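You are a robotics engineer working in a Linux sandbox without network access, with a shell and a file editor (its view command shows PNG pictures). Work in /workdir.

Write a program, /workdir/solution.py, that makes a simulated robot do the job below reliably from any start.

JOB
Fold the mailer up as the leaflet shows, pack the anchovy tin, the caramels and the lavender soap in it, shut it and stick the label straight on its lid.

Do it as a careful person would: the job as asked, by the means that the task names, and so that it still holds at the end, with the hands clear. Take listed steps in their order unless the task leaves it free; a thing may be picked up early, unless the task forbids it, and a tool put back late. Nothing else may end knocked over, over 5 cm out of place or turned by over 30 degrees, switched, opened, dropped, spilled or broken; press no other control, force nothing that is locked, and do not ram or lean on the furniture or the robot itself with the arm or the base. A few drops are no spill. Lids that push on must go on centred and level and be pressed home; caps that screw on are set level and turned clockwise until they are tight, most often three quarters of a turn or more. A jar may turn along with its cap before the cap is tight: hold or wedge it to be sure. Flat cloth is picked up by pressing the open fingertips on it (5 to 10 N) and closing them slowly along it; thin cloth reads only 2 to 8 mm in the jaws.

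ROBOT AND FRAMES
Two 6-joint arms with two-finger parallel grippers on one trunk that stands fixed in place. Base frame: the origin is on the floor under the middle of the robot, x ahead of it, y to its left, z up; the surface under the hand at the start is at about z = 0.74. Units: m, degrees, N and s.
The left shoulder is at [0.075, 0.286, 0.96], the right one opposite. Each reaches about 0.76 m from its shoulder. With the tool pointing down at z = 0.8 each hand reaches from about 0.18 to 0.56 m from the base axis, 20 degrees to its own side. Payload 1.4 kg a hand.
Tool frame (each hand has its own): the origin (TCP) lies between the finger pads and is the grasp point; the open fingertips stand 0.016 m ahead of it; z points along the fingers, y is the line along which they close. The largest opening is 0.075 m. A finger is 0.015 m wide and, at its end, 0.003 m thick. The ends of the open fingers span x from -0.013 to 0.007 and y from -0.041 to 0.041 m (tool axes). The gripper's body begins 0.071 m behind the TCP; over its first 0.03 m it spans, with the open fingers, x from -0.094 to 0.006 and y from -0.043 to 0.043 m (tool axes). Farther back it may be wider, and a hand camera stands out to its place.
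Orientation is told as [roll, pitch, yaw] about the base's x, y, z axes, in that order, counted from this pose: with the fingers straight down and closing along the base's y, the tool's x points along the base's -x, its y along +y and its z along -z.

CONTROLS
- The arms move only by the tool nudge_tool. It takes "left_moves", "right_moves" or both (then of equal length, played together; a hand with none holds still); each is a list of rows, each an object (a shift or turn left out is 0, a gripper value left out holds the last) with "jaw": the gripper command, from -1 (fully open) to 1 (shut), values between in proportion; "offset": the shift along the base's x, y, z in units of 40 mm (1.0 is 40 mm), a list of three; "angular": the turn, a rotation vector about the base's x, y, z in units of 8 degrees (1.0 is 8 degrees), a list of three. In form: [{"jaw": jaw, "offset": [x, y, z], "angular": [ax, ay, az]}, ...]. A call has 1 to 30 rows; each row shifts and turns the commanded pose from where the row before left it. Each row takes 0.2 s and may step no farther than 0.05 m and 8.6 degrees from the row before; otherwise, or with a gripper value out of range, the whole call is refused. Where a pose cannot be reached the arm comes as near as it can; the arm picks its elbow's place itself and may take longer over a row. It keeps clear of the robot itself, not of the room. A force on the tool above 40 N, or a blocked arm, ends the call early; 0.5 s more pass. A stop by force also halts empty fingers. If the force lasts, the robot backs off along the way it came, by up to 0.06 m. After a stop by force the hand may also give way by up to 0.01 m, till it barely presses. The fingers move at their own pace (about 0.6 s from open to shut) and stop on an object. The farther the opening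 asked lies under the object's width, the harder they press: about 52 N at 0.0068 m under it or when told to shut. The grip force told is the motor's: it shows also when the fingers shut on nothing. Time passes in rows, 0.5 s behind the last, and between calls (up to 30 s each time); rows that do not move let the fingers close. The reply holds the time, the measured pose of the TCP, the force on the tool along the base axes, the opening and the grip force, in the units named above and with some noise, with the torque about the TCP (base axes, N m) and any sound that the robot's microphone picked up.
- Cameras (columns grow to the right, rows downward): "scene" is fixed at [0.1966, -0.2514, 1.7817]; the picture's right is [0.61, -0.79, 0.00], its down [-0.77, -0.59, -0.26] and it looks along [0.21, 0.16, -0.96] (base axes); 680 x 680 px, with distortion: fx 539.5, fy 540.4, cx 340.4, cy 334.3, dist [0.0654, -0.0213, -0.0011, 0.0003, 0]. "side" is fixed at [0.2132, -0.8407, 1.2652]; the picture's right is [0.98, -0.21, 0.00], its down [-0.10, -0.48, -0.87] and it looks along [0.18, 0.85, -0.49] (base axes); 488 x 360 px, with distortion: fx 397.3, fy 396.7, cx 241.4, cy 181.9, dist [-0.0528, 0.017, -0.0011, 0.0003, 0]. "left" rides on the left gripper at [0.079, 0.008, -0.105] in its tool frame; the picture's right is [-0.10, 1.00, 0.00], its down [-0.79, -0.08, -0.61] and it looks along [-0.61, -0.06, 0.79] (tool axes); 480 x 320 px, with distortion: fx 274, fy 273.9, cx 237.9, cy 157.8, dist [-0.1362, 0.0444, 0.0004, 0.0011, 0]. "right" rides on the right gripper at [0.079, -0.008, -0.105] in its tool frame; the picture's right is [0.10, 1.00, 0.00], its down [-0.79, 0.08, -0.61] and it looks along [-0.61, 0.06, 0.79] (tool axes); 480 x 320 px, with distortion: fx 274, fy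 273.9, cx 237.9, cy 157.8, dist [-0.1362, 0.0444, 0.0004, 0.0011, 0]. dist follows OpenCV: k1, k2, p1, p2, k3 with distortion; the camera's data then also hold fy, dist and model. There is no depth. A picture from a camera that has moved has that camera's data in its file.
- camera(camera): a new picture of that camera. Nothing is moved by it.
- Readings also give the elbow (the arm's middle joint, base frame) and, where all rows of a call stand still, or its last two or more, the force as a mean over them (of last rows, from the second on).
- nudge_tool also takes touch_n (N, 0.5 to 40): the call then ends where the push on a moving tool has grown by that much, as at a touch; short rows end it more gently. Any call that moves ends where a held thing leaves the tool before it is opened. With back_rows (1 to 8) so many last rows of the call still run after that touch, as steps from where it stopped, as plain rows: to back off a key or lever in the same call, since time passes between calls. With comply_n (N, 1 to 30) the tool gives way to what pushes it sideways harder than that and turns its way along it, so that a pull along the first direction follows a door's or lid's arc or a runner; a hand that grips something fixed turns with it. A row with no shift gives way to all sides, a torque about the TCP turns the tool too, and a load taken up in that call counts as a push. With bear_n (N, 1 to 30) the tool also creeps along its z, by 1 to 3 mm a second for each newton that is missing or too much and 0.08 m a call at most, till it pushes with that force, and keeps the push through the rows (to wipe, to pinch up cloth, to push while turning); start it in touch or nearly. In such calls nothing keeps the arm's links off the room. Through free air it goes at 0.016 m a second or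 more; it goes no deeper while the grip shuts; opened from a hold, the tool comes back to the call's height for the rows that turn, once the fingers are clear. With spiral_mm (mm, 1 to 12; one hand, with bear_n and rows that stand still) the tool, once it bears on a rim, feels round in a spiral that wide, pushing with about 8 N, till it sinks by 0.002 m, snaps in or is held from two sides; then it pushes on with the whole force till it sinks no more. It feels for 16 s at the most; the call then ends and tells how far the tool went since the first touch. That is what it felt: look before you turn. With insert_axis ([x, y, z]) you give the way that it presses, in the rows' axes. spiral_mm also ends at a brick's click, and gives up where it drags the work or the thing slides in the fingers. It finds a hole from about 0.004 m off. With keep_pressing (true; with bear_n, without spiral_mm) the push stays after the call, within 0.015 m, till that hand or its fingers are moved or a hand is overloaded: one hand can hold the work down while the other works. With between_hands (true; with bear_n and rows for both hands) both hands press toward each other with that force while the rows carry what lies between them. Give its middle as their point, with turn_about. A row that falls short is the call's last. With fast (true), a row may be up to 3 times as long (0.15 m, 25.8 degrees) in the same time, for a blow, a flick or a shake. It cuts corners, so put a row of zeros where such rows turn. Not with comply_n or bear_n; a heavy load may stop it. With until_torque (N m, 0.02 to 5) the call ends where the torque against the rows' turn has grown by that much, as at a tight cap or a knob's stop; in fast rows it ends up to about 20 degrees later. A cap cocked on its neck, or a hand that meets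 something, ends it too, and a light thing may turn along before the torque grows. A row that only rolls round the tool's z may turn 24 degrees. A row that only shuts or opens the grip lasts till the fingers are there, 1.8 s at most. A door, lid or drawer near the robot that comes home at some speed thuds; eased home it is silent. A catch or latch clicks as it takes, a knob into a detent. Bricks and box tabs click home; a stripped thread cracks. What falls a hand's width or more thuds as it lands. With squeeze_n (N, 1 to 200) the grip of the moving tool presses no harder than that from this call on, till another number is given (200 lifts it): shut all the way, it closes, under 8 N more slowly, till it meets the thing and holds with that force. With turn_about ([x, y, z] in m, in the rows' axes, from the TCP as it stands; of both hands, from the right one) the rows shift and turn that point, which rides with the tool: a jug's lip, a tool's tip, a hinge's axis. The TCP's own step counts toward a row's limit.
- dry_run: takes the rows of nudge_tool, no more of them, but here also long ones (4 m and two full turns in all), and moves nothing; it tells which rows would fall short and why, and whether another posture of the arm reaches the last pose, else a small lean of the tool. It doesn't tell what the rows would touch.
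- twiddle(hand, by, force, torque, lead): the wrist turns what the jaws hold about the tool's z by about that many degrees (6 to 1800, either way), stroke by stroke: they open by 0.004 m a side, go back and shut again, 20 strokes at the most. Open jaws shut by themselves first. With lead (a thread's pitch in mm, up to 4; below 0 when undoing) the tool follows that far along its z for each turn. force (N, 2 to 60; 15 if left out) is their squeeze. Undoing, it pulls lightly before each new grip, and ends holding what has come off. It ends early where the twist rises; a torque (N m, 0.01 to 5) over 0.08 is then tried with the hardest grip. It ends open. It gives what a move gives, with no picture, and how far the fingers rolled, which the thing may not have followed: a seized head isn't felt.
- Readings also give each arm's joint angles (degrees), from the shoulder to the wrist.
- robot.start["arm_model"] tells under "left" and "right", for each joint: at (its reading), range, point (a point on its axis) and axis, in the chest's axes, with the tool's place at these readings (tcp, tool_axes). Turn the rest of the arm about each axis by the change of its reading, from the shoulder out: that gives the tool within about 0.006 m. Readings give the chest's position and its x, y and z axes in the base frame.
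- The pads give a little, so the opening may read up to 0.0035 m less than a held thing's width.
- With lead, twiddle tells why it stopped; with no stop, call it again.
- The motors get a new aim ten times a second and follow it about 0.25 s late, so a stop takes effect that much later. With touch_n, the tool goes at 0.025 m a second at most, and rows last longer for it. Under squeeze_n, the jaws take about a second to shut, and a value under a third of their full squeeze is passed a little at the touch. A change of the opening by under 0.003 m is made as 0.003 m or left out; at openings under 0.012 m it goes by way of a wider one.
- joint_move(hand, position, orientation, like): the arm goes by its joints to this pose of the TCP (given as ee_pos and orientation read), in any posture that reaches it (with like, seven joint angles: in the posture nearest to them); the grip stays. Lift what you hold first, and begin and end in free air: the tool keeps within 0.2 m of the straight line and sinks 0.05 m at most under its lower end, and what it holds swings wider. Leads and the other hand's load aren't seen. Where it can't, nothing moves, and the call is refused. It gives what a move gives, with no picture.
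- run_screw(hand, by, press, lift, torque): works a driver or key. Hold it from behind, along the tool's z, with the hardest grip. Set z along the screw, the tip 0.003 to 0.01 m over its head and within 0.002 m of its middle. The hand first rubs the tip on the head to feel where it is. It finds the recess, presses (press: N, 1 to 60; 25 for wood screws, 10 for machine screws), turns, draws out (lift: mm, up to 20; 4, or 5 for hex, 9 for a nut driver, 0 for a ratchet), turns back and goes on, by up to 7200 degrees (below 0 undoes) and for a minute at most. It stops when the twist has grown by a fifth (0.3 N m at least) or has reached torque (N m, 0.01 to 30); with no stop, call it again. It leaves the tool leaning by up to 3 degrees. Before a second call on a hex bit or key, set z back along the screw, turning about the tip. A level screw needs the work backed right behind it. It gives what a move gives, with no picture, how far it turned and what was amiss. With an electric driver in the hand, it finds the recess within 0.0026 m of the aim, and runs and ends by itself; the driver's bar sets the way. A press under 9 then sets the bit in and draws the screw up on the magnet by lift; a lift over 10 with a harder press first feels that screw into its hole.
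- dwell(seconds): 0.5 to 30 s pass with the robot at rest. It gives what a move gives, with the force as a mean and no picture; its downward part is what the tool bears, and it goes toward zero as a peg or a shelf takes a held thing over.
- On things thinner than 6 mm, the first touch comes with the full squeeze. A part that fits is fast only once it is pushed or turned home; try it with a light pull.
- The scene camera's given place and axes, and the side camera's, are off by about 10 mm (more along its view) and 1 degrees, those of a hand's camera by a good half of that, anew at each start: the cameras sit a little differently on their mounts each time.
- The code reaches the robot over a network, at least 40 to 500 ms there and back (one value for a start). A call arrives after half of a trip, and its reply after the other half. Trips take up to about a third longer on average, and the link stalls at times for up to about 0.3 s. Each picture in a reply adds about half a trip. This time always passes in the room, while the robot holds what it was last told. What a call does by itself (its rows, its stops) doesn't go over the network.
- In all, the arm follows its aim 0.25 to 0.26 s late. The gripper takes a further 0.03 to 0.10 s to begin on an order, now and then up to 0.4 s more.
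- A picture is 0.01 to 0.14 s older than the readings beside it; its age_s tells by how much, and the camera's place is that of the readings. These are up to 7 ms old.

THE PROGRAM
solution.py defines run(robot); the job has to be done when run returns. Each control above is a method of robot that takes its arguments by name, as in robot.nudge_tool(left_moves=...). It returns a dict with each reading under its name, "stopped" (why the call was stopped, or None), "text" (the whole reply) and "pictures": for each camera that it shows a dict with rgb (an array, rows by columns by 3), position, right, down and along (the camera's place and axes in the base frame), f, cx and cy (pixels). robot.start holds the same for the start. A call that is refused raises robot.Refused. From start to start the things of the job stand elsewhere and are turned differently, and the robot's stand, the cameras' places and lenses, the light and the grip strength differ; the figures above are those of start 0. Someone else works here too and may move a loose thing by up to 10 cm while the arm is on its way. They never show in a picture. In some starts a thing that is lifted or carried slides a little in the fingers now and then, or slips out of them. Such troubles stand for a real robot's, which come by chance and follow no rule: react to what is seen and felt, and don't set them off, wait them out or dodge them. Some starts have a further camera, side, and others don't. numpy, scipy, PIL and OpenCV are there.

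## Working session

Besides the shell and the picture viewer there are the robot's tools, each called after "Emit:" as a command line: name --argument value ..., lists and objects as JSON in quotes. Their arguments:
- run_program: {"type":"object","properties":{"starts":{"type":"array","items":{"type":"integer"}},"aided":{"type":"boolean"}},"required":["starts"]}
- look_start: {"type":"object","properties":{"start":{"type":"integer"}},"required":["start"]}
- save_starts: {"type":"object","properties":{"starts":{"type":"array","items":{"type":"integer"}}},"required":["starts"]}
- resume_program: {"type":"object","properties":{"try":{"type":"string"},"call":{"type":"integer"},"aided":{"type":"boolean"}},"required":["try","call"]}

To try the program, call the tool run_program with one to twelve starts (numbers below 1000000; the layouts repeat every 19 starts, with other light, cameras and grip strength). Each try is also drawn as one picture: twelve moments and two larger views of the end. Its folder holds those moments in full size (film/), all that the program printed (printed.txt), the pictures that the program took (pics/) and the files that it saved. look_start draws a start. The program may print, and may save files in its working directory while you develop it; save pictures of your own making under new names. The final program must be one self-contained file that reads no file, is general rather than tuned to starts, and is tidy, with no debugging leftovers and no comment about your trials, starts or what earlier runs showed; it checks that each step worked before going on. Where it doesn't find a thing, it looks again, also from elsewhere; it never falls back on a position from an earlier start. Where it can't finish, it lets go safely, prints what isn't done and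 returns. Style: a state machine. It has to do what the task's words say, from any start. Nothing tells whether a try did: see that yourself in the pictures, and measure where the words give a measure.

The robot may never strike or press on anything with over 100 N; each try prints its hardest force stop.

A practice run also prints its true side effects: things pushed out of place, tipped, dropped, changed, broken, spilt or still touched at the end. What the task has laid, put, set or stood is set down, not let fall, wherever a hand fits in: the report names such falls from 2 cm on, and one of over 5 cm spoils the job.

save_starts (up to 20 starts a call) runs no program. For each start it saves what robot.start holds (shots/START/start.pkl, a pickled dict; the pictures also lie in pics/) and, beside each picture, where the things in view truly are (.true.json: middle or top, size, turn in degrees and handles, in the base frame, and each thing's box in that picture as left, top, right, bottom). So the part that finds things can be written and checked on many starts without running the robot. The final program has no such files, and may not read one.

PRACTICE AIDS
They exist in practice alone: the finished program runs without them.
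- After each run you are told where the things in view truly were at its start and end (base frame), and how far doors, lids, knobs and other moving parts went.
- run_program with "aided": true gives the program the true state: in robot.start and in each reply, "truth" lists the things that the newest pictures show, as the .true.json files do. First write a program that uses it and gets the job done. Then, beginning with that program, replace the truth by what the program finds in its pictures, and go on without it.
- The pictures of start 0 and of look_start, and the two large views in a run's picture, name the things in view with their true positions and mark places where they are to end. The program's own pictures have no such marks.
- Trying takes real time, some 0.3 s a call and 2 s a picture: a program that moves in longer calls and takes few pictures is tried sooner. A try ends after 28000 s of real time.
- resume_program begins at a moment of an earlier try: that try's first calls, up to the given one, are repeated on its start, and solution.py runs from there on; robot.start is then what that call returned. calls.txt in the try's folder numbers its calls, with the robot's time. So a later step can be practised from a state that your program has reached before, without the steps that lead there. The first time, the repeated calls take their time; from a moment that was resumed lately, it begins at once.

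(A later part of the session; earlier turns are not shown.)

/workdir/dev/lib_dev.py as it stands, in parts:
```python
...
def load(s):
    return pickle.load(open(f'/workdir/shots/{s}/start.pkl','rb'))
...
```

```bash
cd /workdir; cat dev/aid.py dev/devrun.py; cat runs/044_start5/printed.txt | cut -c1-400; python -c "
import json
d=json.load(open('shots/5/pics/000_scene.true.json'))
print(json.dumps(d)[:5000])"
```

```text
from devrun import *
from sol import *
NAMES={'mailer front wall':'front','mailer back wall':'back','mailer lid':'lid','mailer tuck flap':'tuck'}
for h in HANDS:
    NAMES.update({f'mailer {h} front ear':f'{h} front ear',f'mailer {h} back ear':f'{h} back ear',f'mailer {h} lid wing':f'{h} wing',f'mailer {h} outer wall':f'{h} outer',f'mailer {h} wall top':f'{h} top',f'mailer {h} inner wall':f'{h} inner'})
QUIET=[False]
def _trace(self,text,hand=None,tip=TIP):
    spy=self.hands.robot;s=''
    if QUIET[0] and text.split()[0] in ('swing','down','edge','lifted','under','eased','behind','over','tipped','pressed') and not (text.startswith('swing') and np.linalg.norm(place(self.hands[hand].goal,tip)-place(self.hands[hand].pose,tip))>0.018): return
    if text=='held':
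        for c in ('side','scene'): self.hands.picture(c)
    if hand:
        a=self.hands[hand];I=inverse(self.box)
        s=f"{hand[0]} {place(I@a.pose,tip)*1e3} miss {(place(I@a.goal,tip)-place(I@a.pose,tip))*1e3} felt {I[:3,:3]@a.felt()}"
    print(f"[{spy.n}] {text} {s} | {spy.angles()} | {spy.box()}")
    if hand and text.startswith('swing') and np.linalg.norm(place(a.goal,tip)-place(a.pose,tip))>0.018: raise Trouble('slipped')
Folder.trace=_trace
def see(f,cams=('scene','side')):
    spy=f.hands.robot
    for c in cams: f.hands.picture(c)
    m=spy.truth['mailer'];f.box=on_table(*m['centre'][:2],m['yaw']+90)
    f.angles={NAMES[n]:t['now'] for n,t in spy.truth.items() if n in NAMES};f.trace('see')
def resume(robot,run,n):
    o=restore(run,n);spy=Spy(robot,n)
    f,tr=o if isinstance(o,tuple) else (Folder(o),{})
    f.hands.robot=spy;spy.truth={**tr,**spy.truth}
    return f,f.hands,spy
def keep(f): snap((f,f.hands.robot.truth),f.hands)
def _look(self):
    keep_=dict(self.angles);see(self);self.angles={**keep_,**self.angles}
Folder.look=_look
"""Development harness: loads src/*.py into one namespace, logs calls, snapshots for resuming."""
import glob, pickle, sys, types, os, numpy as np
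def load_src():
    if 'sol' in sys.modules: return sys.modules['sol']
    m=types.ModuleType('sol');sys.modules['sol']=m
    for f in sorted(glob.glob('/workdir/src/*.py')):
        exec(compile(open(f).read(),f,'exec'),m.__dict__)
    return m
S=load_src()
np.set_printoptions(precision=1,suppress=True,linewidth=200)
class Spy:
    """Wraps the robot: counts calls, keeps truth, logs."""
    def __init__(s,robot,n=0):
        s._r=robot;s.start=robot.start;s.Refused=robot.Refused;s.n=n;s.log=[];s.truth={t['name']:t for t in robot.start.get('truth',[])};s.fresh=set(s.truth);s.hook=None
    def __getattr__(s,name):
        def f(**kw):
            r=getattr(s._r,name)(**kw);s.n+=1
            for t in r.get('truth',[]): s.truth[t['name']]=t
            s.fresh={t['name'] for t in r.get('truth',[])}
            for t in r.get('truth',[]):
                w=t['name'].split()
                if w[-1]=='ear' and f'mailer {w[2]} wall' not in s.fresh and f'mailer {w[2]} wall' in s.truth and abs(t['axis'][2])>0.3:
                    a=np.array(t['axis'])*np.sign(t['axis'][2]);n=f'mailer {w[2]} wall';y=np.radians(s.truth['mailer']['yaw']+90)
                    s.truth[n]={**s.truth[n],'now':np.degrees(np.arctan2(a[2],(a[0]*np.cos(y)+a[1]*np.sin(y))*(1 if w[2]=='back' else -1)))};s.fresh.add(n)
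            s.log.append(dict(n=s.n,name=name,kw=kw,r=r,extra=s.hook() if s.hook else None))
            if r.get('stopped'): print(f'   [{s.n}] STOPPED',r['stopped'])
            for l in r['text'].split('\n'):
                if l.split(':')[0] in ('sound','heard','sounds','note') or 'short' in l: print(f'   [{s.n}] >>',l[:200])
            return r
        return f
    def angles(s):
        ab=lambda n:''.join(w[0] for w in n.split()[1:]).upper()
        return ' '.join(f"{ab(n)}={t['now']:.0f}{'' if n in s.fresh else '?'}" for n,t in sorted(s.truth.items()) if 'now' in t and abs(t['now'])>2.5)
    def box(s):
        m=s.truth.get('mailer');return m and '%.0f %.0f %.0f y%.0f t%.0f'%(*np.array(m['centre'])*1e3,m['yaw']+90,m['tilt'])
    def save(s): pickle.dump(s.log,open('log.pkl','wb'))
def snap(obj,hands):
    spy=hands.robot;hands.robot=None
    pickle.dump(obj,open(f'ctx_{spy.n}.pkl','wb'));hands.robot=spy
    print(f'--- snapshot at call {spy.n}')
def restore(run,n):
    return pickle.load(open(glob.glob(f'/workdir/runs/{run:03d}_*')[0]+f'/ctx_{n}.pkl','rb'))
def show(hs,h,msg='',B=None):
    a=hs[h];B=np.eye(4) if B is None else B
    tip=S.place(S.inverse(B),a.tip)*1e3;m=a.miss()
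    print(f"[{hs.robot.n}] {msg} {h[0]} tip {tip} miss {B[:3,:3].T@m[:3]*1e3} felt {B[:3,:3].T@a.felt()} | {hs.robot.angles()} | {hs.robot.box()}")
389 o 0.024 10.1 [90.0, 85.9, 78.4] tab [-74.7   5.6] tip [-87.2  13.6] []
   [390] STOPPED stopped in row 4 (right hand): the held thing left the tool; the commanded pose is now the measured one
390 o 0.0198 0.8 [89.1, 74.9, 94.5] tab [-80.4   5.9] tip [-90.4  14.6] ['stopped in row 4 (right hand): the held thing left the tool; the commanded pose is now the measured one']
391 o 0.016 5.9 [89.9, 72.2, 100.3] tab [-83.7   5.5] tip [-90.   14.6] []
   [392] STOPPED stopped in row 2 (right hand): the held thing left the tool; the commanded pose is now the measured one
392 o 0.0142 0.6 [89.5, 70.6, 104.4] tab [-86.5   5.4] tip [-90.4  14. ] ['stopped in row 2 (right hand): the held thing left the tool; the commanded pose is now the measured one']
393 o 0.0112 0.2 [89.9, 69.4, 109.4] tab [-90.6   5.3] tip [-92.4  13.8] []
--- snapshot at call 393
394 shut 0.0086 37.6 [90.0, 69.6, 110.5] tab [-91.9   5.2] tip [-94.   13.6] []
395 down 0.0086 37.9 [90.0, 69.5, 110.5] tab [-91.8   5.2] tip [-94.7  12.8] []
397 F15 0.0086 37.7 [90.0, 69.5, 110.5] tab [-91.8   5.2] tip [-94.8  12.7] []
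399 F8 0.0086 37.9 [90.0, 69.5, 110.5] tab [-91.8   5.2] tip [-94.9  12.7] []
401 F4 0.0086 37.8 [90.0, 69.5, 110.5] tab [-91.8   5.2] tip [-94.9  12.7] []
403 F2 0.0086 37.2 [90.0, 69.5, 110.5] tab [-91.8   5.2] tip [-95.   12.7] []
405 open 0.0156 0.8 [89.5, 69.6, 103.7] tab [-84.7   5.7] tip [-94.8  13.5] []
406 wait 0.0156 0.7 [89.5, 69.8, 103.6] tab [-84.8   5.7] tip [-95.3  13.7] []
407 wait 0.0156 1.2 [89.5, 69.8, 103.5] tab [-84.7   5.7] tip [-95.7  14. ] []
408 wait 0.0156 0.9 [89.5, 69.8, 103.5] tab [-84.7   5.7] tip [-95.9  14.3] []
{"time_s": 0.0, "things": [{"name": "mailer", "centre": [0.387, -0.059, 0.741], "size": [0.196, 0.118, 0.003], "yaw": -102.0, "tilt": 0, "foot_top_z": [0.74, 0.743], "box": [311, 270, 440, 370]}, {"name": "anchovy tin", "centre": [0.393, 0.273, 0.749], "size": [0.092, 0.048, 0.018], "yaw": -74.0, "tilt": 0, "foot_top_z": [0.74, 0.758], "box": [502, 198, 551, 248]}, {"name": "mailer inside", "top": [0.391, -0.06, 0.743], "size": [0.152, 0.091], "yaw": -102.0}, {"name": "caramels", "centre": [0.613, 0.199, 0.749], "size": [0.085, 0.042, 0.018], "yaw": 107.0, "tilt": 0, "foot_top_z": [0.74, 0.758], "box": [548, 315, 599, 368]}, {"name": "lavender soap", "centre": [0.326, -0.37, 0.749], "size": [0.062, 0.04, 0.018], "yaw": 77.0, "tilt": 0, "foot_top_z": [0.74, 0.758], "box": [183, 369, 226, 405]}, {"name": "label", "centre": [0.448, -0.416, 0.815], "size": [0.091, 0.092, 0.0], "yaw": -95.0, "tilt": 0, "foot_top_z": [0.814, 0.816], "box": [169, 420, 250, 504]}, {"name": "mailer left front ear", "centre": [0.326, 0.078, 0.741], "handles": [[0.334, 0.098, 0.741]], "moves": "turns", "axis": [0.98, -0.21, 0.0], "pivot": [0.318, 0.053, 0.741], "now": -0.0, "shut_open": [90.0, 0.0], "box": [398, 237, 437, 269]}, {"name": "mailer front wall",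 "centre": [0.299, -0.04, 0.741], "moves": "turns", "axis": [0.21, 0.98, 0.0], "pivot": [0.329, -0.047, 0.741], "now": 0.0, "shut_open": [90.0, 0.0], "box": [303, 241, 411, 308]}, {"name": "mailer left outer wall", "centre": [0.415, 0.068, 0.741], "moves": "turns", "axis": [0.98, -0.21, 0.0], "pivot": [0.408, 0.037, 0.741], "now": -0.0, "shut_open": [90.0, 0.0], "box": [413, 257, 474, 329]}, {"name": "mailer right front ear", "centre": [0.274, -0.159, 0.741], "handles": [[0.274, -0.18, 0.741]], "moves": "turns", "axis": [-0.98, 0.21, 0.0], "pivot": [0.278, -0.133, 0.741], "now": -0.0, "shut_open": [90.0, 0.0], "box": [280, 284, 312, 317]}, {"name": "mailer left wall top", "centre": [0.422, 0.102, 0.741], "moves": "turns", "axis": [0.98, -0.21, 0.0], "pivot": [0.421, 0.098, 0.741], "now": 0.0, "shut_open": [90.0, 0.0], "box": [446, 258, 475, 314]}, {"name": "mailer right outer wall", "centre": [0.359, -0.186, 0.741], "moves": "turns", "axis": [-0.98, 0.21, 0.0], "pivot": [0.366, -0.155, 0.741], "now": -0.0, "shut_open": [90.0, 0.0], "box": [278, 309, 336, 383]}, {"name": "mailer right wall top", "centre": [0.352, -0.22, 0.741], "moves": "turns", "axis": [-0.98, 0.21, 0.0], "pivot": [0.353, -0.217, 0.741], "now": 0.0, "shut_open": [90.0, 0.0], "box": [275, 323, 301, 383]}, {"name": "mailer left inner wall", "centre": [0.429, 0.135, 0.741], "handles": [[0.434, 0.158, 0.741]], "moves": "turns", "axis": [0.98, -0.21, 0.0], "pivot": [0.423, 0.105, 0.741], "now": 0.0, "shut_open": [90.0, 0.0], "box": [449, 248, 506, 313]}, {"name": "mailer right inner wall", "centre": [0.345, -0.254, 0.741], "handles": [[0.34, -0.277, 0.741]], "moves": "turns", "axis": [-0.98, 0.21, 0.0], "pivot": [0.351, -0.223, 0.741], "now": 0.0, "shut_open": [90.0, 0.0], "box": [243, 324, 298, 394]}, {"name":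 "mailer right back ear", "centre": [0.448, -0.197, 0.741], "handles": [[0.44, -0.216, 0.741]], "moves": "turns", "axis": [-0.98, 0.21, 0.0], "pivot": [0.456, -0.171, 0.741], "now": 0.0, "shut_open": [90.0, 0.0], "box": [310, 371, 351, 407]}]}
```

View /workdir/start0/pics/000_scene.png

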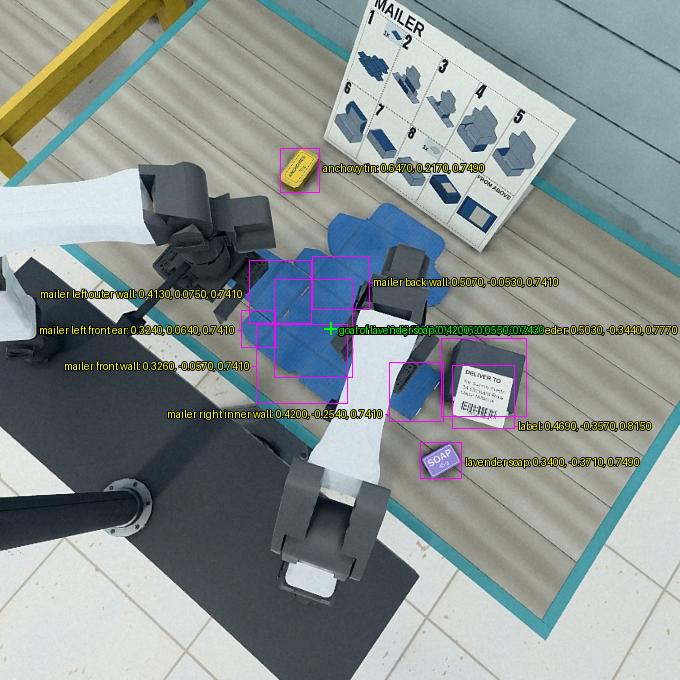

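```bash
cd /workdir; for r in 041 042 043; do echo == $r; cut -c1-260 runs/${r}_start5/printed.txt | head -40; ls runs/${r}_start5/pics | grep png | tail -8; done; cat dev/crop.py dev/dry.py dev/check.py dev/t6.py
```

```text
== 041
[385] rolled [58, 43, 101, 34] 0.0438 0.5 r [ -5.7 -79.4  39.5] miss [-2.3 -0.1 -1. ] felt [-0.7 -0.2 -2. ] | BW=84 FW=87 LBE=82 LFE=84 RBE=90 RFE=90 RIW=41 ROW=90 RWT=85 | 381 -11 741 y-6 t0
[386] rolled [63, 31, 101, 27] 0.0386 0.6 r [ -4.8 -81.1  30.4] miss [-3.2 -0.9 -1.4] felt [-0.7 -0.2 -2.9] | BW=84 FW=87 LBE=82 LFE=84 RBE=90 RFE=90 RIW=49 ROW=90 RWT=91 | 381 -11 741 y-6 t0
[387] rolled [69, 22, 101, 20] 0.0308 0.5 r [ -4.8 -85.   23.3] miss [-3.2 -0.  -2.3] felt [-0.3  0.2 -4.3] | BW=84 FW=87 LBE=82 LFE=84 RBE=90 RFE=90 RIW=62 ROW=90 RWT=92 | 381 -11 741 y-6 t0
[388] rolled [74, 13, 101, 13] 0.0272 1.2 r [ -6.  -87.   13.1] miss [-2.  -0.5 -0.1] felt [-0.5 -0.1 -3.3] | BW=84 FW=87 LBE=82 LFE=84 RBE=89 RFE=89 RIW=70 ROW=89 RWT=92 | 381 -11 741 y-6 t0
--- snapshot at call 388
[389] pinch 0.0086  r [ -5.8 -94.2  14.2] miss [-2.2  3.2 -1.2] felt [-0.1  0.8 -1. ] | BW=84 FW=87 LBE=82 LFE=84 RBE=90 RFE=90 RIW=110 ROW=90 RWT=70 | 382 -11 742 y-6 t0
--- snapshot at call 389
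[391] open 0.0296  r [ -3.8 -92.7  14.4] miss [-4.2  1.7 -1.4] felt [-0.7  0.4  0.1] | BW=84 FW=87 LBE=82 LFE=84 RBE=90 RFE=90 RIW=109 ROW=90 RWT=70 | 382 -11 741 y-6 t0
[393] see  | BW=84 FW=87 LBE=82 LFE=84 RBE=90 RFE=90 RIW=109 ROW=90 RWT=70 | 382 -11 741 y-6 t0
453_scene.png
454_side.png
== 042
[391] up 0.0296 [] r [  1.2 -87.8  86.8] miss [-9.2 -3.2 -1.8] felt [-1.9 -0.4  1.2] | BW=84 FW=87 LBE=82 LFE=84 RBE=90? RFE=90 RIW=109 ROW=90 RWT=70 | 382 -11 741 y-6 t0
[398] see  | BW=84 FW=86 LBE=81? LFE=84? RBE=90? RFE=90 RIW=109 ROW=90 RWT=70 | 382 -11 741 y-6 t0
--- snapshot at call 398
[400] on top 0.0 [] r [  -1.3 -100.3   67.2] miss [6.2 2.1 1.4] felt [ 1.1  0.6 -2.9] | BW=84 FW=86 LBE=81? LFE=84? RBE=90? RFE=90 RIW=109 ROW=90 RWT=70 | 382 -11 741 y-6 t0
[401] press 8 0.0 [] r [  -1.8 -101.    66.3] miss [6.6 2.8 2.3] felt [ 1.   0.5 -8.8] | BW=83 FW=83 LBE=81? LFE=84? RBE=90? RFE=90 RIW=109 ROW=90 RWT=70 | 382 -11 741 y-6 t0
[402] press 15 0.0 [] r [  -2.6 -101.8   65.3] miss [7.4 3.7 3.3] felt [  1.1   0.7 -16.5] | BW=83 FW=83 LBE=81? LFE=84? RBE=90? RFE=90 RIW=109 ROW=90 RWT=69 | 382 -11 741 y-6 t0
[403] press 25 0.0 [] r [  -7.5 -106.1   59.2] miss [12.4  8.   9.4] felt [  0.9   0.5 -24.6] | BW=83 FW=83 LBE=81? LFE=84? RBE=90? RFE=91 RIW=110 ROW=90 RWT=69 | 382 -11 741 y-6 t0
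[406] off 0.0 [] r [ -11.5 -101.6  122.6] miss [-5.9 -5.2 -6.1] felt [-1.  -1.  -0.1] | BW=78 FW=80 LBE=81? LFE=84? RBE=90? RFE=85 RIW=62 ROW=52 RWT=49 | 383 -7 741 y-6 t0
[410] see  | BW=78 FW=80 LBE=81? LFE=84 RBE=83 RFE=85 RIW=62 ROW=52 RWT=49 | 383 -7 741 y-6 t0
--- snapshot at call 410
459_scene.png
460_side.png
471_scene.png
472_side.png
== 043
[408] on top [] r [ -3.6 -92.8  66.7] miss [ 3.6 -0.2  1.3] felt [ 0.6 -0.3 -1.6] | BW=84 FW=86 LBE=81? LFE=84? RBE=90 RFE=90 RIW=109 ROW=90 RWT=70 | 382 -11 741 y-6 t0
[409] press 8 [] r [ -3.  -93.1  65.5] miss [3.  0.1 2.5] felt [ 0.  -0.9 -7. ] | BW=83 FW=83 LBE=81? LFE=84? RBE=90 RFE=90 RIW=109 ROW=90 RWT=70 | 382 -11 741 y-6 t0
[410] press 15 [] r [ -3.6 -93.5  64.2] miss [3.6 0.5 3.8] felt [ -0.1  -0.9 -14.1] | BW=83 FW=83 LBE=81? LFE=84? RBE=91 RFE=91 RIW=109 ROW=90 RWT=69 | 382 -11 741 y-6 t0
[411] press 22 [] r [ -6.7 -94.7  61.5] miss [6.7 1.7 6.5] felt [ -0.   -1.  -20.7] | BW=83 FW=83 LBE=81? LFE=84? RBE=91 RFE=91 RIW=109 ROW=90 RWT=69 | 382 -11 741 y-6 t0
[412] press 30 [] r [ -8.4 -96.   57.8] miss [ 8.4  3.  10.2] felt [ -0.   -0.8 -28.3] | BW=83 FW=83 LBE=81? LFE=84? RBE=91 RFE=91 RIW=109 ROW=90 RWT=69 | 382 -11 741 y-6 t0
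[414] off [] r [  5.8 -88.7 104. ] miss [-5.8 -4.3 -7.9] felt [-0.2 -0.9 -0.6] | BW=78 FW=80 LBE=81? LFE=84? RBE=83 RFE=85 RIW=64 ROW=52 RWT=49 | 382 -10 741 y-6 t0
[425] see  | BW=78 FW=80 LBE=81? LFE=84 RBE=83 RFE=85 RIW=64 ROW=52 RWT=49 | 382 -10 741 y-6 t0
--- snapshot at call 425
462_side.png
467_left.png
484_left.png
489_scene.png
490_side.png
import sys,glob,cv2,numpy as np
run,cam,x0,y0,x1,y1,k,cols=sys.argv[1],sys.argv[2],*map(int,sys.argv[3:9])
fs=sorted(glob.glob(glob.glob(f'/workdir/runs/{int(run):03d}_*')[0]+f'/pics/*_{cam}.png'));ims=[]
for f in fs:
    im=cv2.resize(cv2.imread(f)[y0:y1,x0:x1],None,fx=k,fy=k,interpolation=cv2.INTER_CUBIC);cv2.putText(im,f[-len(cam)-8:-len(cam)-5],(3,16),0,.55,(0,0,255),2);ims.append(im)
while len(ims)%cols: ims.append(ims[0]*0)
cv2.imwrite('/workdir/pics/m.png',np.vstack([np.hstack(ims[i:i+cols]) for i in range(0,len(ims),cols)]))
"""Runs Folder moves offline and reports the least clearances, line by line of the source."""
from check import *
import inspect,copy
class Dry(Hands):
    def __init__(s,f=None):
        s.arms={h:copy.deepcopy(ARM[h]) for h in HANDS};s.log={};s.f=f;s.reply={'left_grip_force':0,'right_grip_force':0};s.heard='';s.jaw={h:0.075 for h in HANDS};s.things=[]
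        for h in HANDS:
            a=s.arms[h];a.q=a.solve(tip_at([0.33,SIDE[h]*0.25,TABLE+0.12],aim(0,5,0)),SEED[h]);a.read_pose=a.chain(a.q)[0];a.restart()
    def call(s,*a,**k): return {'stopped':None,'text':''}
    def send(s,*a,**k): pass
    def picture(s,c): pass
    def grip(s,hand,jaw,**k): s.jaw[hand]=s[hand].opening=(1-jaw)/2*0.075
    def follow(s,paths,jaws=None,rest=0,pushes=None,**k):
        st=[x for x in inspect.stack(0)[1:] if x.function not in ('go','press','<module>')]
        where='/'.join(f'{x.function}:{x.lineno}' if i==0 else x.function for i,x in enumerate(st[::-1]) if '/src/' in x.filename or True)
        st=[x for x in st[::-1] if '/src/' in x.filename];where='/'.join(f'{x.function}:{x.lineno}' for x in st[:1])+''.join('/'+x.function for x in st[1:2])
        for h,j in (jaws or {}).items():
            if j is not None: s.grip(h,np.mean(j))
        n=max(len(p) for p in paths.values());P={}
        for h,p in paths.items():
            u=(pushes or {}).get(h);u=np.zeros(3) if u is None else np.asarray(u,float);P[h]=u if u.ndim==2 else np.linspace(s[h].push,u,len(p)+1)[1:]
        for k in range(n):
            for h,p in paths.items():
                if k<len(p):
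                    a=s[h];q=a.solve(p[k],a.goal_q);a.goal=p[k];a.push=P[h][k]
                    if q is not None and a.room(q)>-15: a.goal_q=a.q=q
                    else: s.note(where,h[0]+' room',-90,'')
            s.check(where,paths)
    def note(s,where,k,v,w):
        d=s.log.setdefault(where,{})
        if k not in d or v<d[k][0]: d[k]=(v,w)
    def check(s,where,moving):
        f=s.f;S={};C={};B=f.box@(inverse(folded(f.angles)['back']) if f.lifted else np.eye(4));F=folded(f.angles)
        for h in HANDS:
            a=s[h];q=a.q;qc=q+a.levers(q).T@a.push/STIFFNESS;S[h]=spheres(h,q,s.jaw[h]);C[h]=spheres(h,qc,s.jaw[h])
            if h in moving:
                s.note(where,h[0]+' room',min(a.room(q),a.room(qc)+5),'j%d'%np.minimum(q-a.limits[:,0],a.limits[:,1]-q).argmin())
                b=np.minimum(body(S[h]),body(C[h]));s.note(where,h[0]+' robot',b.min()*1e3,NAME[b.argmin()])
                t=np.where((NAME=='tip')|(NAME=='finger'),1,S[h][:,2]-TABLE-RAD);s.note(where,h[0]+' table',t.min()*1e3,NAME[t.argmin()])
            for n,d in panel_gaps(S[h],B,f.angles).items():
                T=B@F[n]
                if abs(T[2,2]-1)<1e-6 and abs(T[2,3]-TABLE)<1e-6: continue
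                for kind,m in (('card',NAME!='tip'),('tip',NAME=='tip')):
                    e=np.where(m,d,1);s.note(where,f'{h[0]} {kind}',e.min()*1e3,f'{NAME[e.argmin()]}/{n}')
        d=np.min([np.linalg.norm(X['left'][:,None]-Y['right'][None],axis=-1) for X in (S,C) for Y in (S,C)],0)-RAD[:,None]-RAD;a,b=np.unravel_index(d.argmin(),d.shape)
        s.note(where,'hands',d.min()*1e3,f'{NAME[a]}/{NAME[b]}')
    def report(s,lim=dict(room=12,robot=25,table=24,card=8,hands=30,tip=-99)):
        seen=set()
        for w,d in s.log.items():
            t=[f'{k} {v:.0f} {n}' for k,(v,n) in d.items() if v<lim[k.split()[-1]]];t=[x for x in t if x not in seen];seen|=set(t)
            if t: print(' ',w,'|',' | '.join(t))
        s.log={}
def dry(x,y,yaw,angles=None):
    hs=Dry();f=hs.f=Folder(hs);f.box=on_table(x,y,yaw);f.angles=dict(angles or {});print('box',x,y,yaw);return f,hs
"""Offline clearance checks."""
from devrun import *
from sol import *
_st=pickle.load(open('/workdir/shots/5/start.pkl','rb'))
ARM={h:Arm(h,_st) for h in HANDS}
SEED={'right':np.radians([30,35,85,45,90,20]),'left':np.radians([-30,35,85,45,90,-20])}
def frames(arm,q):
    T,p,a=arm.chain(q)
    d=p[3]-p[2];d=d-a[3]*(d@a[3]);d=turn(a[3]*np.arctan2(0.06,0.245))@unit(d)
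    return np.array([frame(p[3],np.c_[d,a[3],np.cross(d,a[3])]),frame(p[3],np.c_[-a[4],a[3],np.cross(-a[4],a[3])]),frame(p[5],np.c_[-a[4],np.cross(a[5],-a[4]),a[5]]),T])
def _model():
    M=[('fore',0,x,0,.007,.05,0,0) for x in (-.2,-.165,-.125,-.085,-.045)]+[('elbow',0,-.25,0,-.044,.066,0,0),('j4',1,-.036,0,.027,.047,0,0),('j5',1,.07,0,-.067,.031,0,0),('rail',3,-.1,.034,-.099,.013,1,0),('l4',1,.045,0,-.03,.035,0,0)]
    M+=[('j4',1,0,.012,0,.033,1,0),('l4',1,.03,0,-.04,.03,0,0),('j5',1,.04,0,-.074,.033,0,0),('l5',2,0,0,-.03,.03,0,0),('wrist',3,-.044,0,-.14,.031,0,0),('wrist',3,-.044,0,-.11,.031,0,0)]
    M+=[('body',3,x,y,-.086,.015,1,0) for x in (-.08,-.056,-.032,-.009) for y in (.01,.029)]+[('rail',3,-.085,.035,-.105,.016,1,0),('rail',3,-.044,.04,-.1,.014,1,0)]
    M+=[('cam',3,.088,0,-.115,.025,0,0),('stalk',3,.04,0,-.125,.012,0,0)]
    for z,t in ((-.06,.024),(-.045,.017),(-.03,.011),(-.018,.008),(-.008,.006),(0.002,.0045),(.010,.0035)):
        r=max(t/2,.003);back=np.interp(z,[-.058,-.03,.016],[-.094,-.047,-.005])+r*1.3
        for x in np.linspace(.007-r,min(back,.007-r),int((.007-back)/max(1.5*r,.008))+2): M.append(('finger' if z<-.01 else 'tip',3,x,t-r,z,r,1,1))
    M+=[(m[0],m[1],m[2],-m[3],m[4],m[5],m[6],-m[7]) for m in M if m[6]]
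    return np.array([m[0] for m in M]),np.array([m[1:] for m in M])
NAME,MOD=_model();RAD=MOD[:,4];LINK=MOD[:,0].astype(int)
def spheres(h,q,opening):
    F=frames(ARM[h],q)[LINK];p=MOD[:,1:4].copy();p[:,1]+=MOD[:,6]*opening/2
    return np.einsum('nij,nj->ni',F[:,:3,:3],p)+F[:,:3,3]
def body(S):
    e=np.stack([S[:,0]-0.16,np.maximum(S[:,2]-0.865,0.79-S[:,2])],-1)
    d=np.linalg.norm(np.maximum(e,0),axis=-1)+np.minimum(e.max(-1),0)
    sh=np.linalg.norm(np.c_[S[:,0]-0.065,abs(S[:,1])-0.3,np.maximum(S[:,2]-0.96,0)],axis=1)-0.055
    return np.minimum(d,sh)-RAD
def poly_dist(P,poly):
    a=poly;b=np.roll(poly,-1,0);d=b-a;v=P[:,None,:2]-a
    t=np.clip((v*d).sum(-1)/(d*d).sum(-1),0,1);e=np.linalg.norm(v-t[...,None]*d,axis=-1).min(1)
    c=((a[:,1]>P[:,1,None])!=(b[:,1]>P[:,1,None]))&(v[...,0]<d[:,0]*v[...,1]/np.where(d[:,1]==0,1e-9,d[:,1]))
    return np.hypot(np.where(c.sum(1)%2,0,e),P[:,2]-CARD/2)-CARD/2
def panel_gaps(S,B,angles):
    T=folded(angles);return {n:poly_dist(place(inverse(B@T[n]),S),PANELS[n][3])-RAD for n in PANELS}
def clear(B,angles,poses,openings=None,touch=None,seeds=None,push=None):
    """poses: hand -> pose in the box frame. Returns dict of margins (mm / deg) with names."""
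    out={};S={};C={}
    for h,P in poses.items():
        q=ARM[h].solve(B@P,(seeds or SEED)[h]);room=ARM[h].room(q)
        out[h[0]+' room']=(room,'' if q is None else 'j%d'%np.minimum(q-ARM[h].limits[:,0],ARM[h].limits[:,1]-q).argmin())
        if q is None: continue
        if seeds: seeds[h]=q
        S[h]=spheres(h,q,(openings or {}).get(h,0));qc=q+ARM[h].levers(q).T@(B[:3,:3]@np.array((push or {}).get(h,[0,0,0.])))/STIFFNESS;C[h]=spheres(h,qc,(openings or {}).get(h,0));b=np.minimum(body(S[h]),body(C[h]));out[h[0]+' room']=(min(room,ARM[h].room(qc)+5),out[h[0]+' room'][1]);out[h[0]+' robot']=(b.min()*1e3,NAME[b.argmin()])
        t=np.where(MOD[:,3]*(LINK==3)+(LINK!=3)*-1>-0.035,1,S[h][:,2]-TABLE-RAD);out[h[0]+' table']=(t.min()*1e3,NAME[t.argmin()])
        best=(999,'')
        for n,d in panel_gaps(S[h],B,angles).items():
            if n in (touch or {}).get(h,()): d=np.where((NAME=='tip')|(NAME=='finger'),1,d)
            elif abs(folded(angles)[n][2,2]-1)<1e-6 and abs(folded(angles)[n][2,3])<1e-6: continue
            best=min(best,(d.min()*1e3,f'{NAME[d.argmin()]}/{n}'))
        out[h[0]+' card']=best
    if len(S)==2:
        d=np.min([np.linalg.norm(X['left'][:,None]-Y['right'][None],axis=-1) for X in (S,C) for Y in (S,C)],0)-RAD[:,None]-RAD;a,b=np.unravel_index(d.argmin(),d.shape)
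        out['hands']=(d.min()*1e3,f'{NAME[a]}/{NAME[b]}')
    return out
def report(title,frames_):
    """frames_: list of clear() results; prints the worst of each."""
    worst={}
    for k,f in enumerate(frames_):
        for n,(v,w) in f.items():
            if n not in worst or v<worst[n][0]: worst[n]=(v,w,k)
    print(title,'|',' | '.join(f'{n} {v:.0f} {w}@{k}' for n,(v,w,k) in worst.items() if v<(25 if 'room' in n or 'table' in n else 40)))
from dry import *
for pose in ((0.381,-0.012,-6),(0.378,0,4)):
    f,hs=dry(*pose,{'front':86,'back':86,**{f'{h} {e} ear':84 for h in HANDS for e in('front','back')}})
    h='right';f.hold_floor('left');f.bend_side(h,90,180);f.roll_side(h);f.let_go('left',.1);f.draw_ears('left');f.lock_side(h);hs.report()
```

```bash
cd /workdir; python -c "
import cv2,numpy as np
a=[cv2.resize(cv2.imread(f'runs/043_start5/pics/{n}_left.png'),None,fx=2,fy=2,interpolation=cv2.INTER_CUBIC) for n in (467,484)]
cv2.imwrite('pics/m.png',np.vstack(a))"; ls runs/043_start5/pics runs/017_start5/pics runs/008_start5/pics | grep png | tr '\n' ' '; cat dev/vis0.py
```

```text
000_left.png 000_right.png 000_scene.png 000_side.png 013_scene.png 032_right.png 015_scene.png 016_scene.png 017_side.png 026_scene.png 027_side.png 043_scene.png 044_side.png 462_side.png 467_left.png 484_left.png 489_scene.png 490_side.png import numpy as np, cv2
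from kin import *
from scipy.ndimage import map_coordinates
def camT(cam):
    R=np.array([cam['right'],cam['down'],cam['along']],float).T
    return pose(cam['position'],Rot.from_matrix(R).as_matrix())
def lens(cam,q):
    x=q[...,0]/q[...,2];y=q[...,1]/q[...,2]
    k1,k2,p1,p2,k3=cam['dist']
    r2=x*x+y*y;g=1+k1*r2+k2*r2*r2+k3*r2**3
    xd=x*g+2*p1*x*y+p2*(r2+2*x*x);yd=y*g+p1*(r2+2*y*y)+2*p2*x*y
    return np.stack([cam['f']*xd+cam['cx'],cam['fy']*yd+cam['cy']],-1)
def projT(cam,T,P): return lens(cam,(P-T[:3,3])@T[:3,:3])
HALF=[(0.011,-0.1208),(0.095,-0.1208),(0.095,-0.119),(0.1225,-0.1178),(0.148,-0.1035),(0.148,-0.0598),(0.1603,-0.0598),(0.1603,-0.056),(0.227,-0.053),
      (0.227,0.053),(0.1603,0.056),(0.1603,0.0598),(0.148,0.0598),(0.148,0.1035),(0.1225,0.1178),(0.098,0.119),(0.100,0.128),(0.112,0.1368),(0.14,0.1735),(0.14,0.2105),(0.0875,0.2295),(0.0875,0.237),(0.0815,0.237),(0.0815,0.274),(0.077,0.286),(0.062,0.2928),(0,0.2928)]
def outline(step=0.004):
    pts=np.array(HALF+[(-u,v) for u,v in HALF[::-1]]);P=[];N=[]
    for a,b in zip(pts[:-1],pts[1:]):
        L=np.linalg.norm(b-a)
        if L<0.02: continue
        d=(b-a)/L
        for s in np.arange(0.004,L-0.003,step):
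            p=a+d*s
            if abs(p[0])>0.229 and 0.016<abs(p[1])<0.045: continue
            P.append(p);N.append([d[1],-d[0]])
    return np.array(P),np.array(N)
def edges(cam,T,rng):
    """T: camera in blank frame (z=0 table)."""
    P,N=outline();rgb=cam['rgb'].astype(np.float32)+4
    facing=((T[:2,3]-P)*N).sum(1)>0
    P3=np.c_[P,np.where(facing,0.0,0.0028)];N3=np.c_[N,0*N[:,0]]
    q=(P3-T[:3,3])@T[:3,:3]
    ok=(q[:,2]>0.03)&(np.hypot(q[:,0],q[:,1])<1.35*q[:,2])
    P3=P3[ok];N3=N3[ok]
    uv=projT(cam,T,P3);t=projT(cam,T,P3+0.001*np.cross([0,0,1],N3))-uv
    n=np.c_[t[:,1],-t[:,0]];n/=np.linalg.norm(n,axis=1)[:,None]
    n*=np.sign(((projT(cam,T,P3+0.001*N3)-uv)*n).sum(1))[:,None]
    s=np.arange(-rng-6,rng+6.1,0.5)
    S=uv[:,None]+s[None,:,None]*n[:,None]
    prof=cv2.remap(rgb,S[...,0].astype(np.float32),S[...,1].astype(np.float32),cv2.INTER_LINEAR,borderMode=cv2.BORDER_CONSTANT,borderValue=(1,1,1))
    R=prof[...,0];blue=(prof[...,2]-R)/prof.sum(-1)
    g=(R[:,14:-10]-R[:,10:-14])
    good=(blue[:,:-24]>0.15)&(prof[:,:-24,2]>60)&(blue[:,24:]<0.1)&(R[:,24:]>70)&(R[:,24:]>1.4*R[:,:-24])
    g=np.where(good,g,0);k=g.argmax(1);i=np.arange(len(k))
    ok=(g[i,k]>8)&(k>0)&(k<g.shape[1]-1)
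    k=np.clip(k,1,g.shape[1]-2);G=R[:,14:-10]-R[:,10:-14]
    a,b,c=G[i,k-1],G[i,k],G[i,k+1];off=np.clip(0.5*(a-c)/np.minimum(a-2*b+c,-1e-3),-1,1)
    d=s[12:-12][k]+0.5*off
    return P3[ok],(uv+d[:,None]*n)[ok],n[ok]
def move(T,x): return pose(T[:3,3]+x[:3],rotv(x[3:])@T[:3,:3])
def fit(cam,T,ranges=(35,30,20,12,6,3,3)):
    from scipy.optimize import least_squares
    T0=T
    for rng in ranges:
        P,uv,n=edges(cam,T,rng)
        if len(P)<20: return T,0,9
        f=lambda x:np.r_[((projT(cam,move(T,x),P)-uv)*n).sum(1),diff(move(T,x),T0)/[.01,.01,.01,.06,.06,.06]*max(rng/3,.5)]
        r=least_squares(f,np.zeros(6),loss='cauchy',f_scale=max(rng/5,0.5),x_scale=[.01]*3+[.03]*3)
        T=move(T,r.x)
    e=r.fun[:-6]
    return T,int((abs(e)<1).sum()),np.median(abs(e))
def rect(cam,T,res=0.00025,z=0.0028,u=(-0.25,0.25),v=(-0.14,0.31)):
    V,U=np.meshgrid(np.arange(v[1],v[0],-res),np.arange(u[0],u[1],res),indexing='ij')
    q=(np.stack([U,V,U*0+z],-1)-T[:3,3])@T[:3,:3]
    uv=lens(cam,q).astype(np.float32)
    ok=(q[...,2]>0.02)&(np.hypot(q[...,0],q[...,1])<1.35*q[...,2])
    uv[~ok]=-10
    return cv2.remap(cam['rgb'],uv[...,0],uv[...,1],cv2.INTER_CUBIC),np.linalg.norm(q,axis=-1)
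def blankT(m): return pose([m['centre'][0],m['centre'][1],0.74],rotv([0,0,np.radians(m['yaw'])]))
def find_tip(cam,uv0,rad=38):
    rgb=cv2.GaussianBlur(cam['rgb'].astype(np.float32),(0,0),0.7)
    k=4;x0,y0=int(uv0[0])-rad,int(uv0[1])-rad
    win=rgb[y0:y0+2*rad+30,x0:x0+2*rad].max(-1)
    win=cv2.resize(win,None,fx=k,fy=k,interpolation=cv2.INTER_LINEAR)
    dark=np.percentile(win[-20*k:],15);light=np.percentile(win[:rad*k],50)
    m=(win<(dark+light)/2).astype(np.uint8)
    m=cv2.morphologyEx(m,cv2.MORPH_OPEN,cv2.getStructuringElement(cv2.MORPH_ELLIPSE,(13,13)))
    n,lab,st,_=cv2.connectedComponentsWithStats(m)
    if n<2: return None
    i=1+st[1:,4].argmax();ys,xs=np.nonzero(lab==i);top=ys.min()
    if top<4: return None
    band=ys<top+3*k
    return np.array([x0+(xs[band].mean()+.5)/k-.5,y0+top/k-.5])
```

View /workdir/pics/m.png

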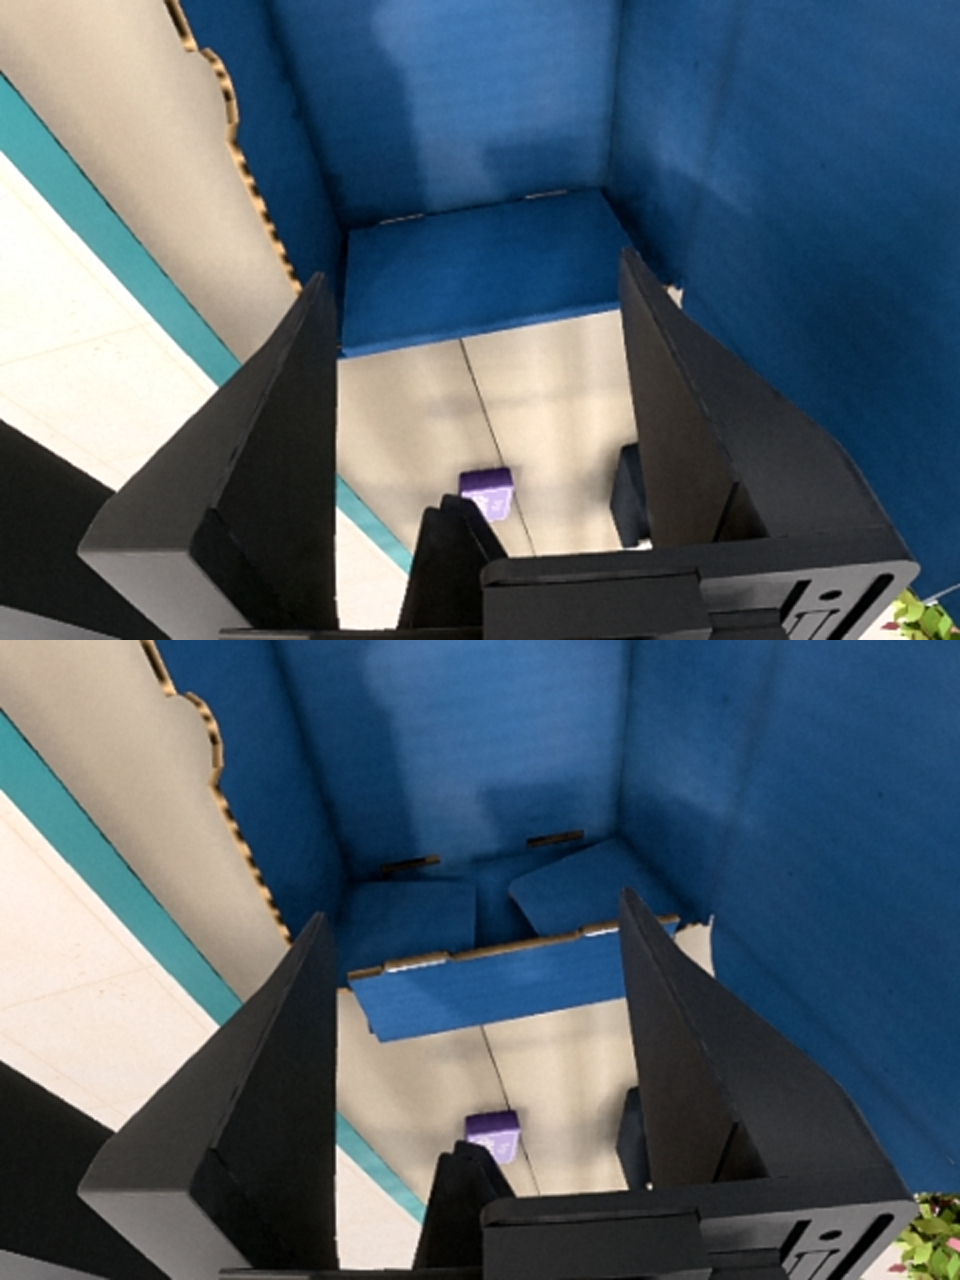

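```bash
cd /workdir; python -c "
import cv2,numpy as np
g=lambda im:(255*(im/255.)**0.6).astype(np.uint8)
a=cv2.resize(g(cv2.imread('runs/043_start5/pics/467_left.png'))[85:125,170:310],None,fx=9,fy=9,interpolation=cv2.INTER_CUBIC)
b=cv2.resize(g(cv2.imread('runs/043_start5/pics/484_left.png'))[90:180,180:320],None,fx=9,fy=9,interpolation=cv2.INTER_CUBIC)
cv2.imwrite('pics/m.png',np.vstack([a,b]))"; ls pics
```

```text
all.png
b.png
leaf.png
m.png
m0.png
m12.png
m16.png
m4.png
m8.png
```

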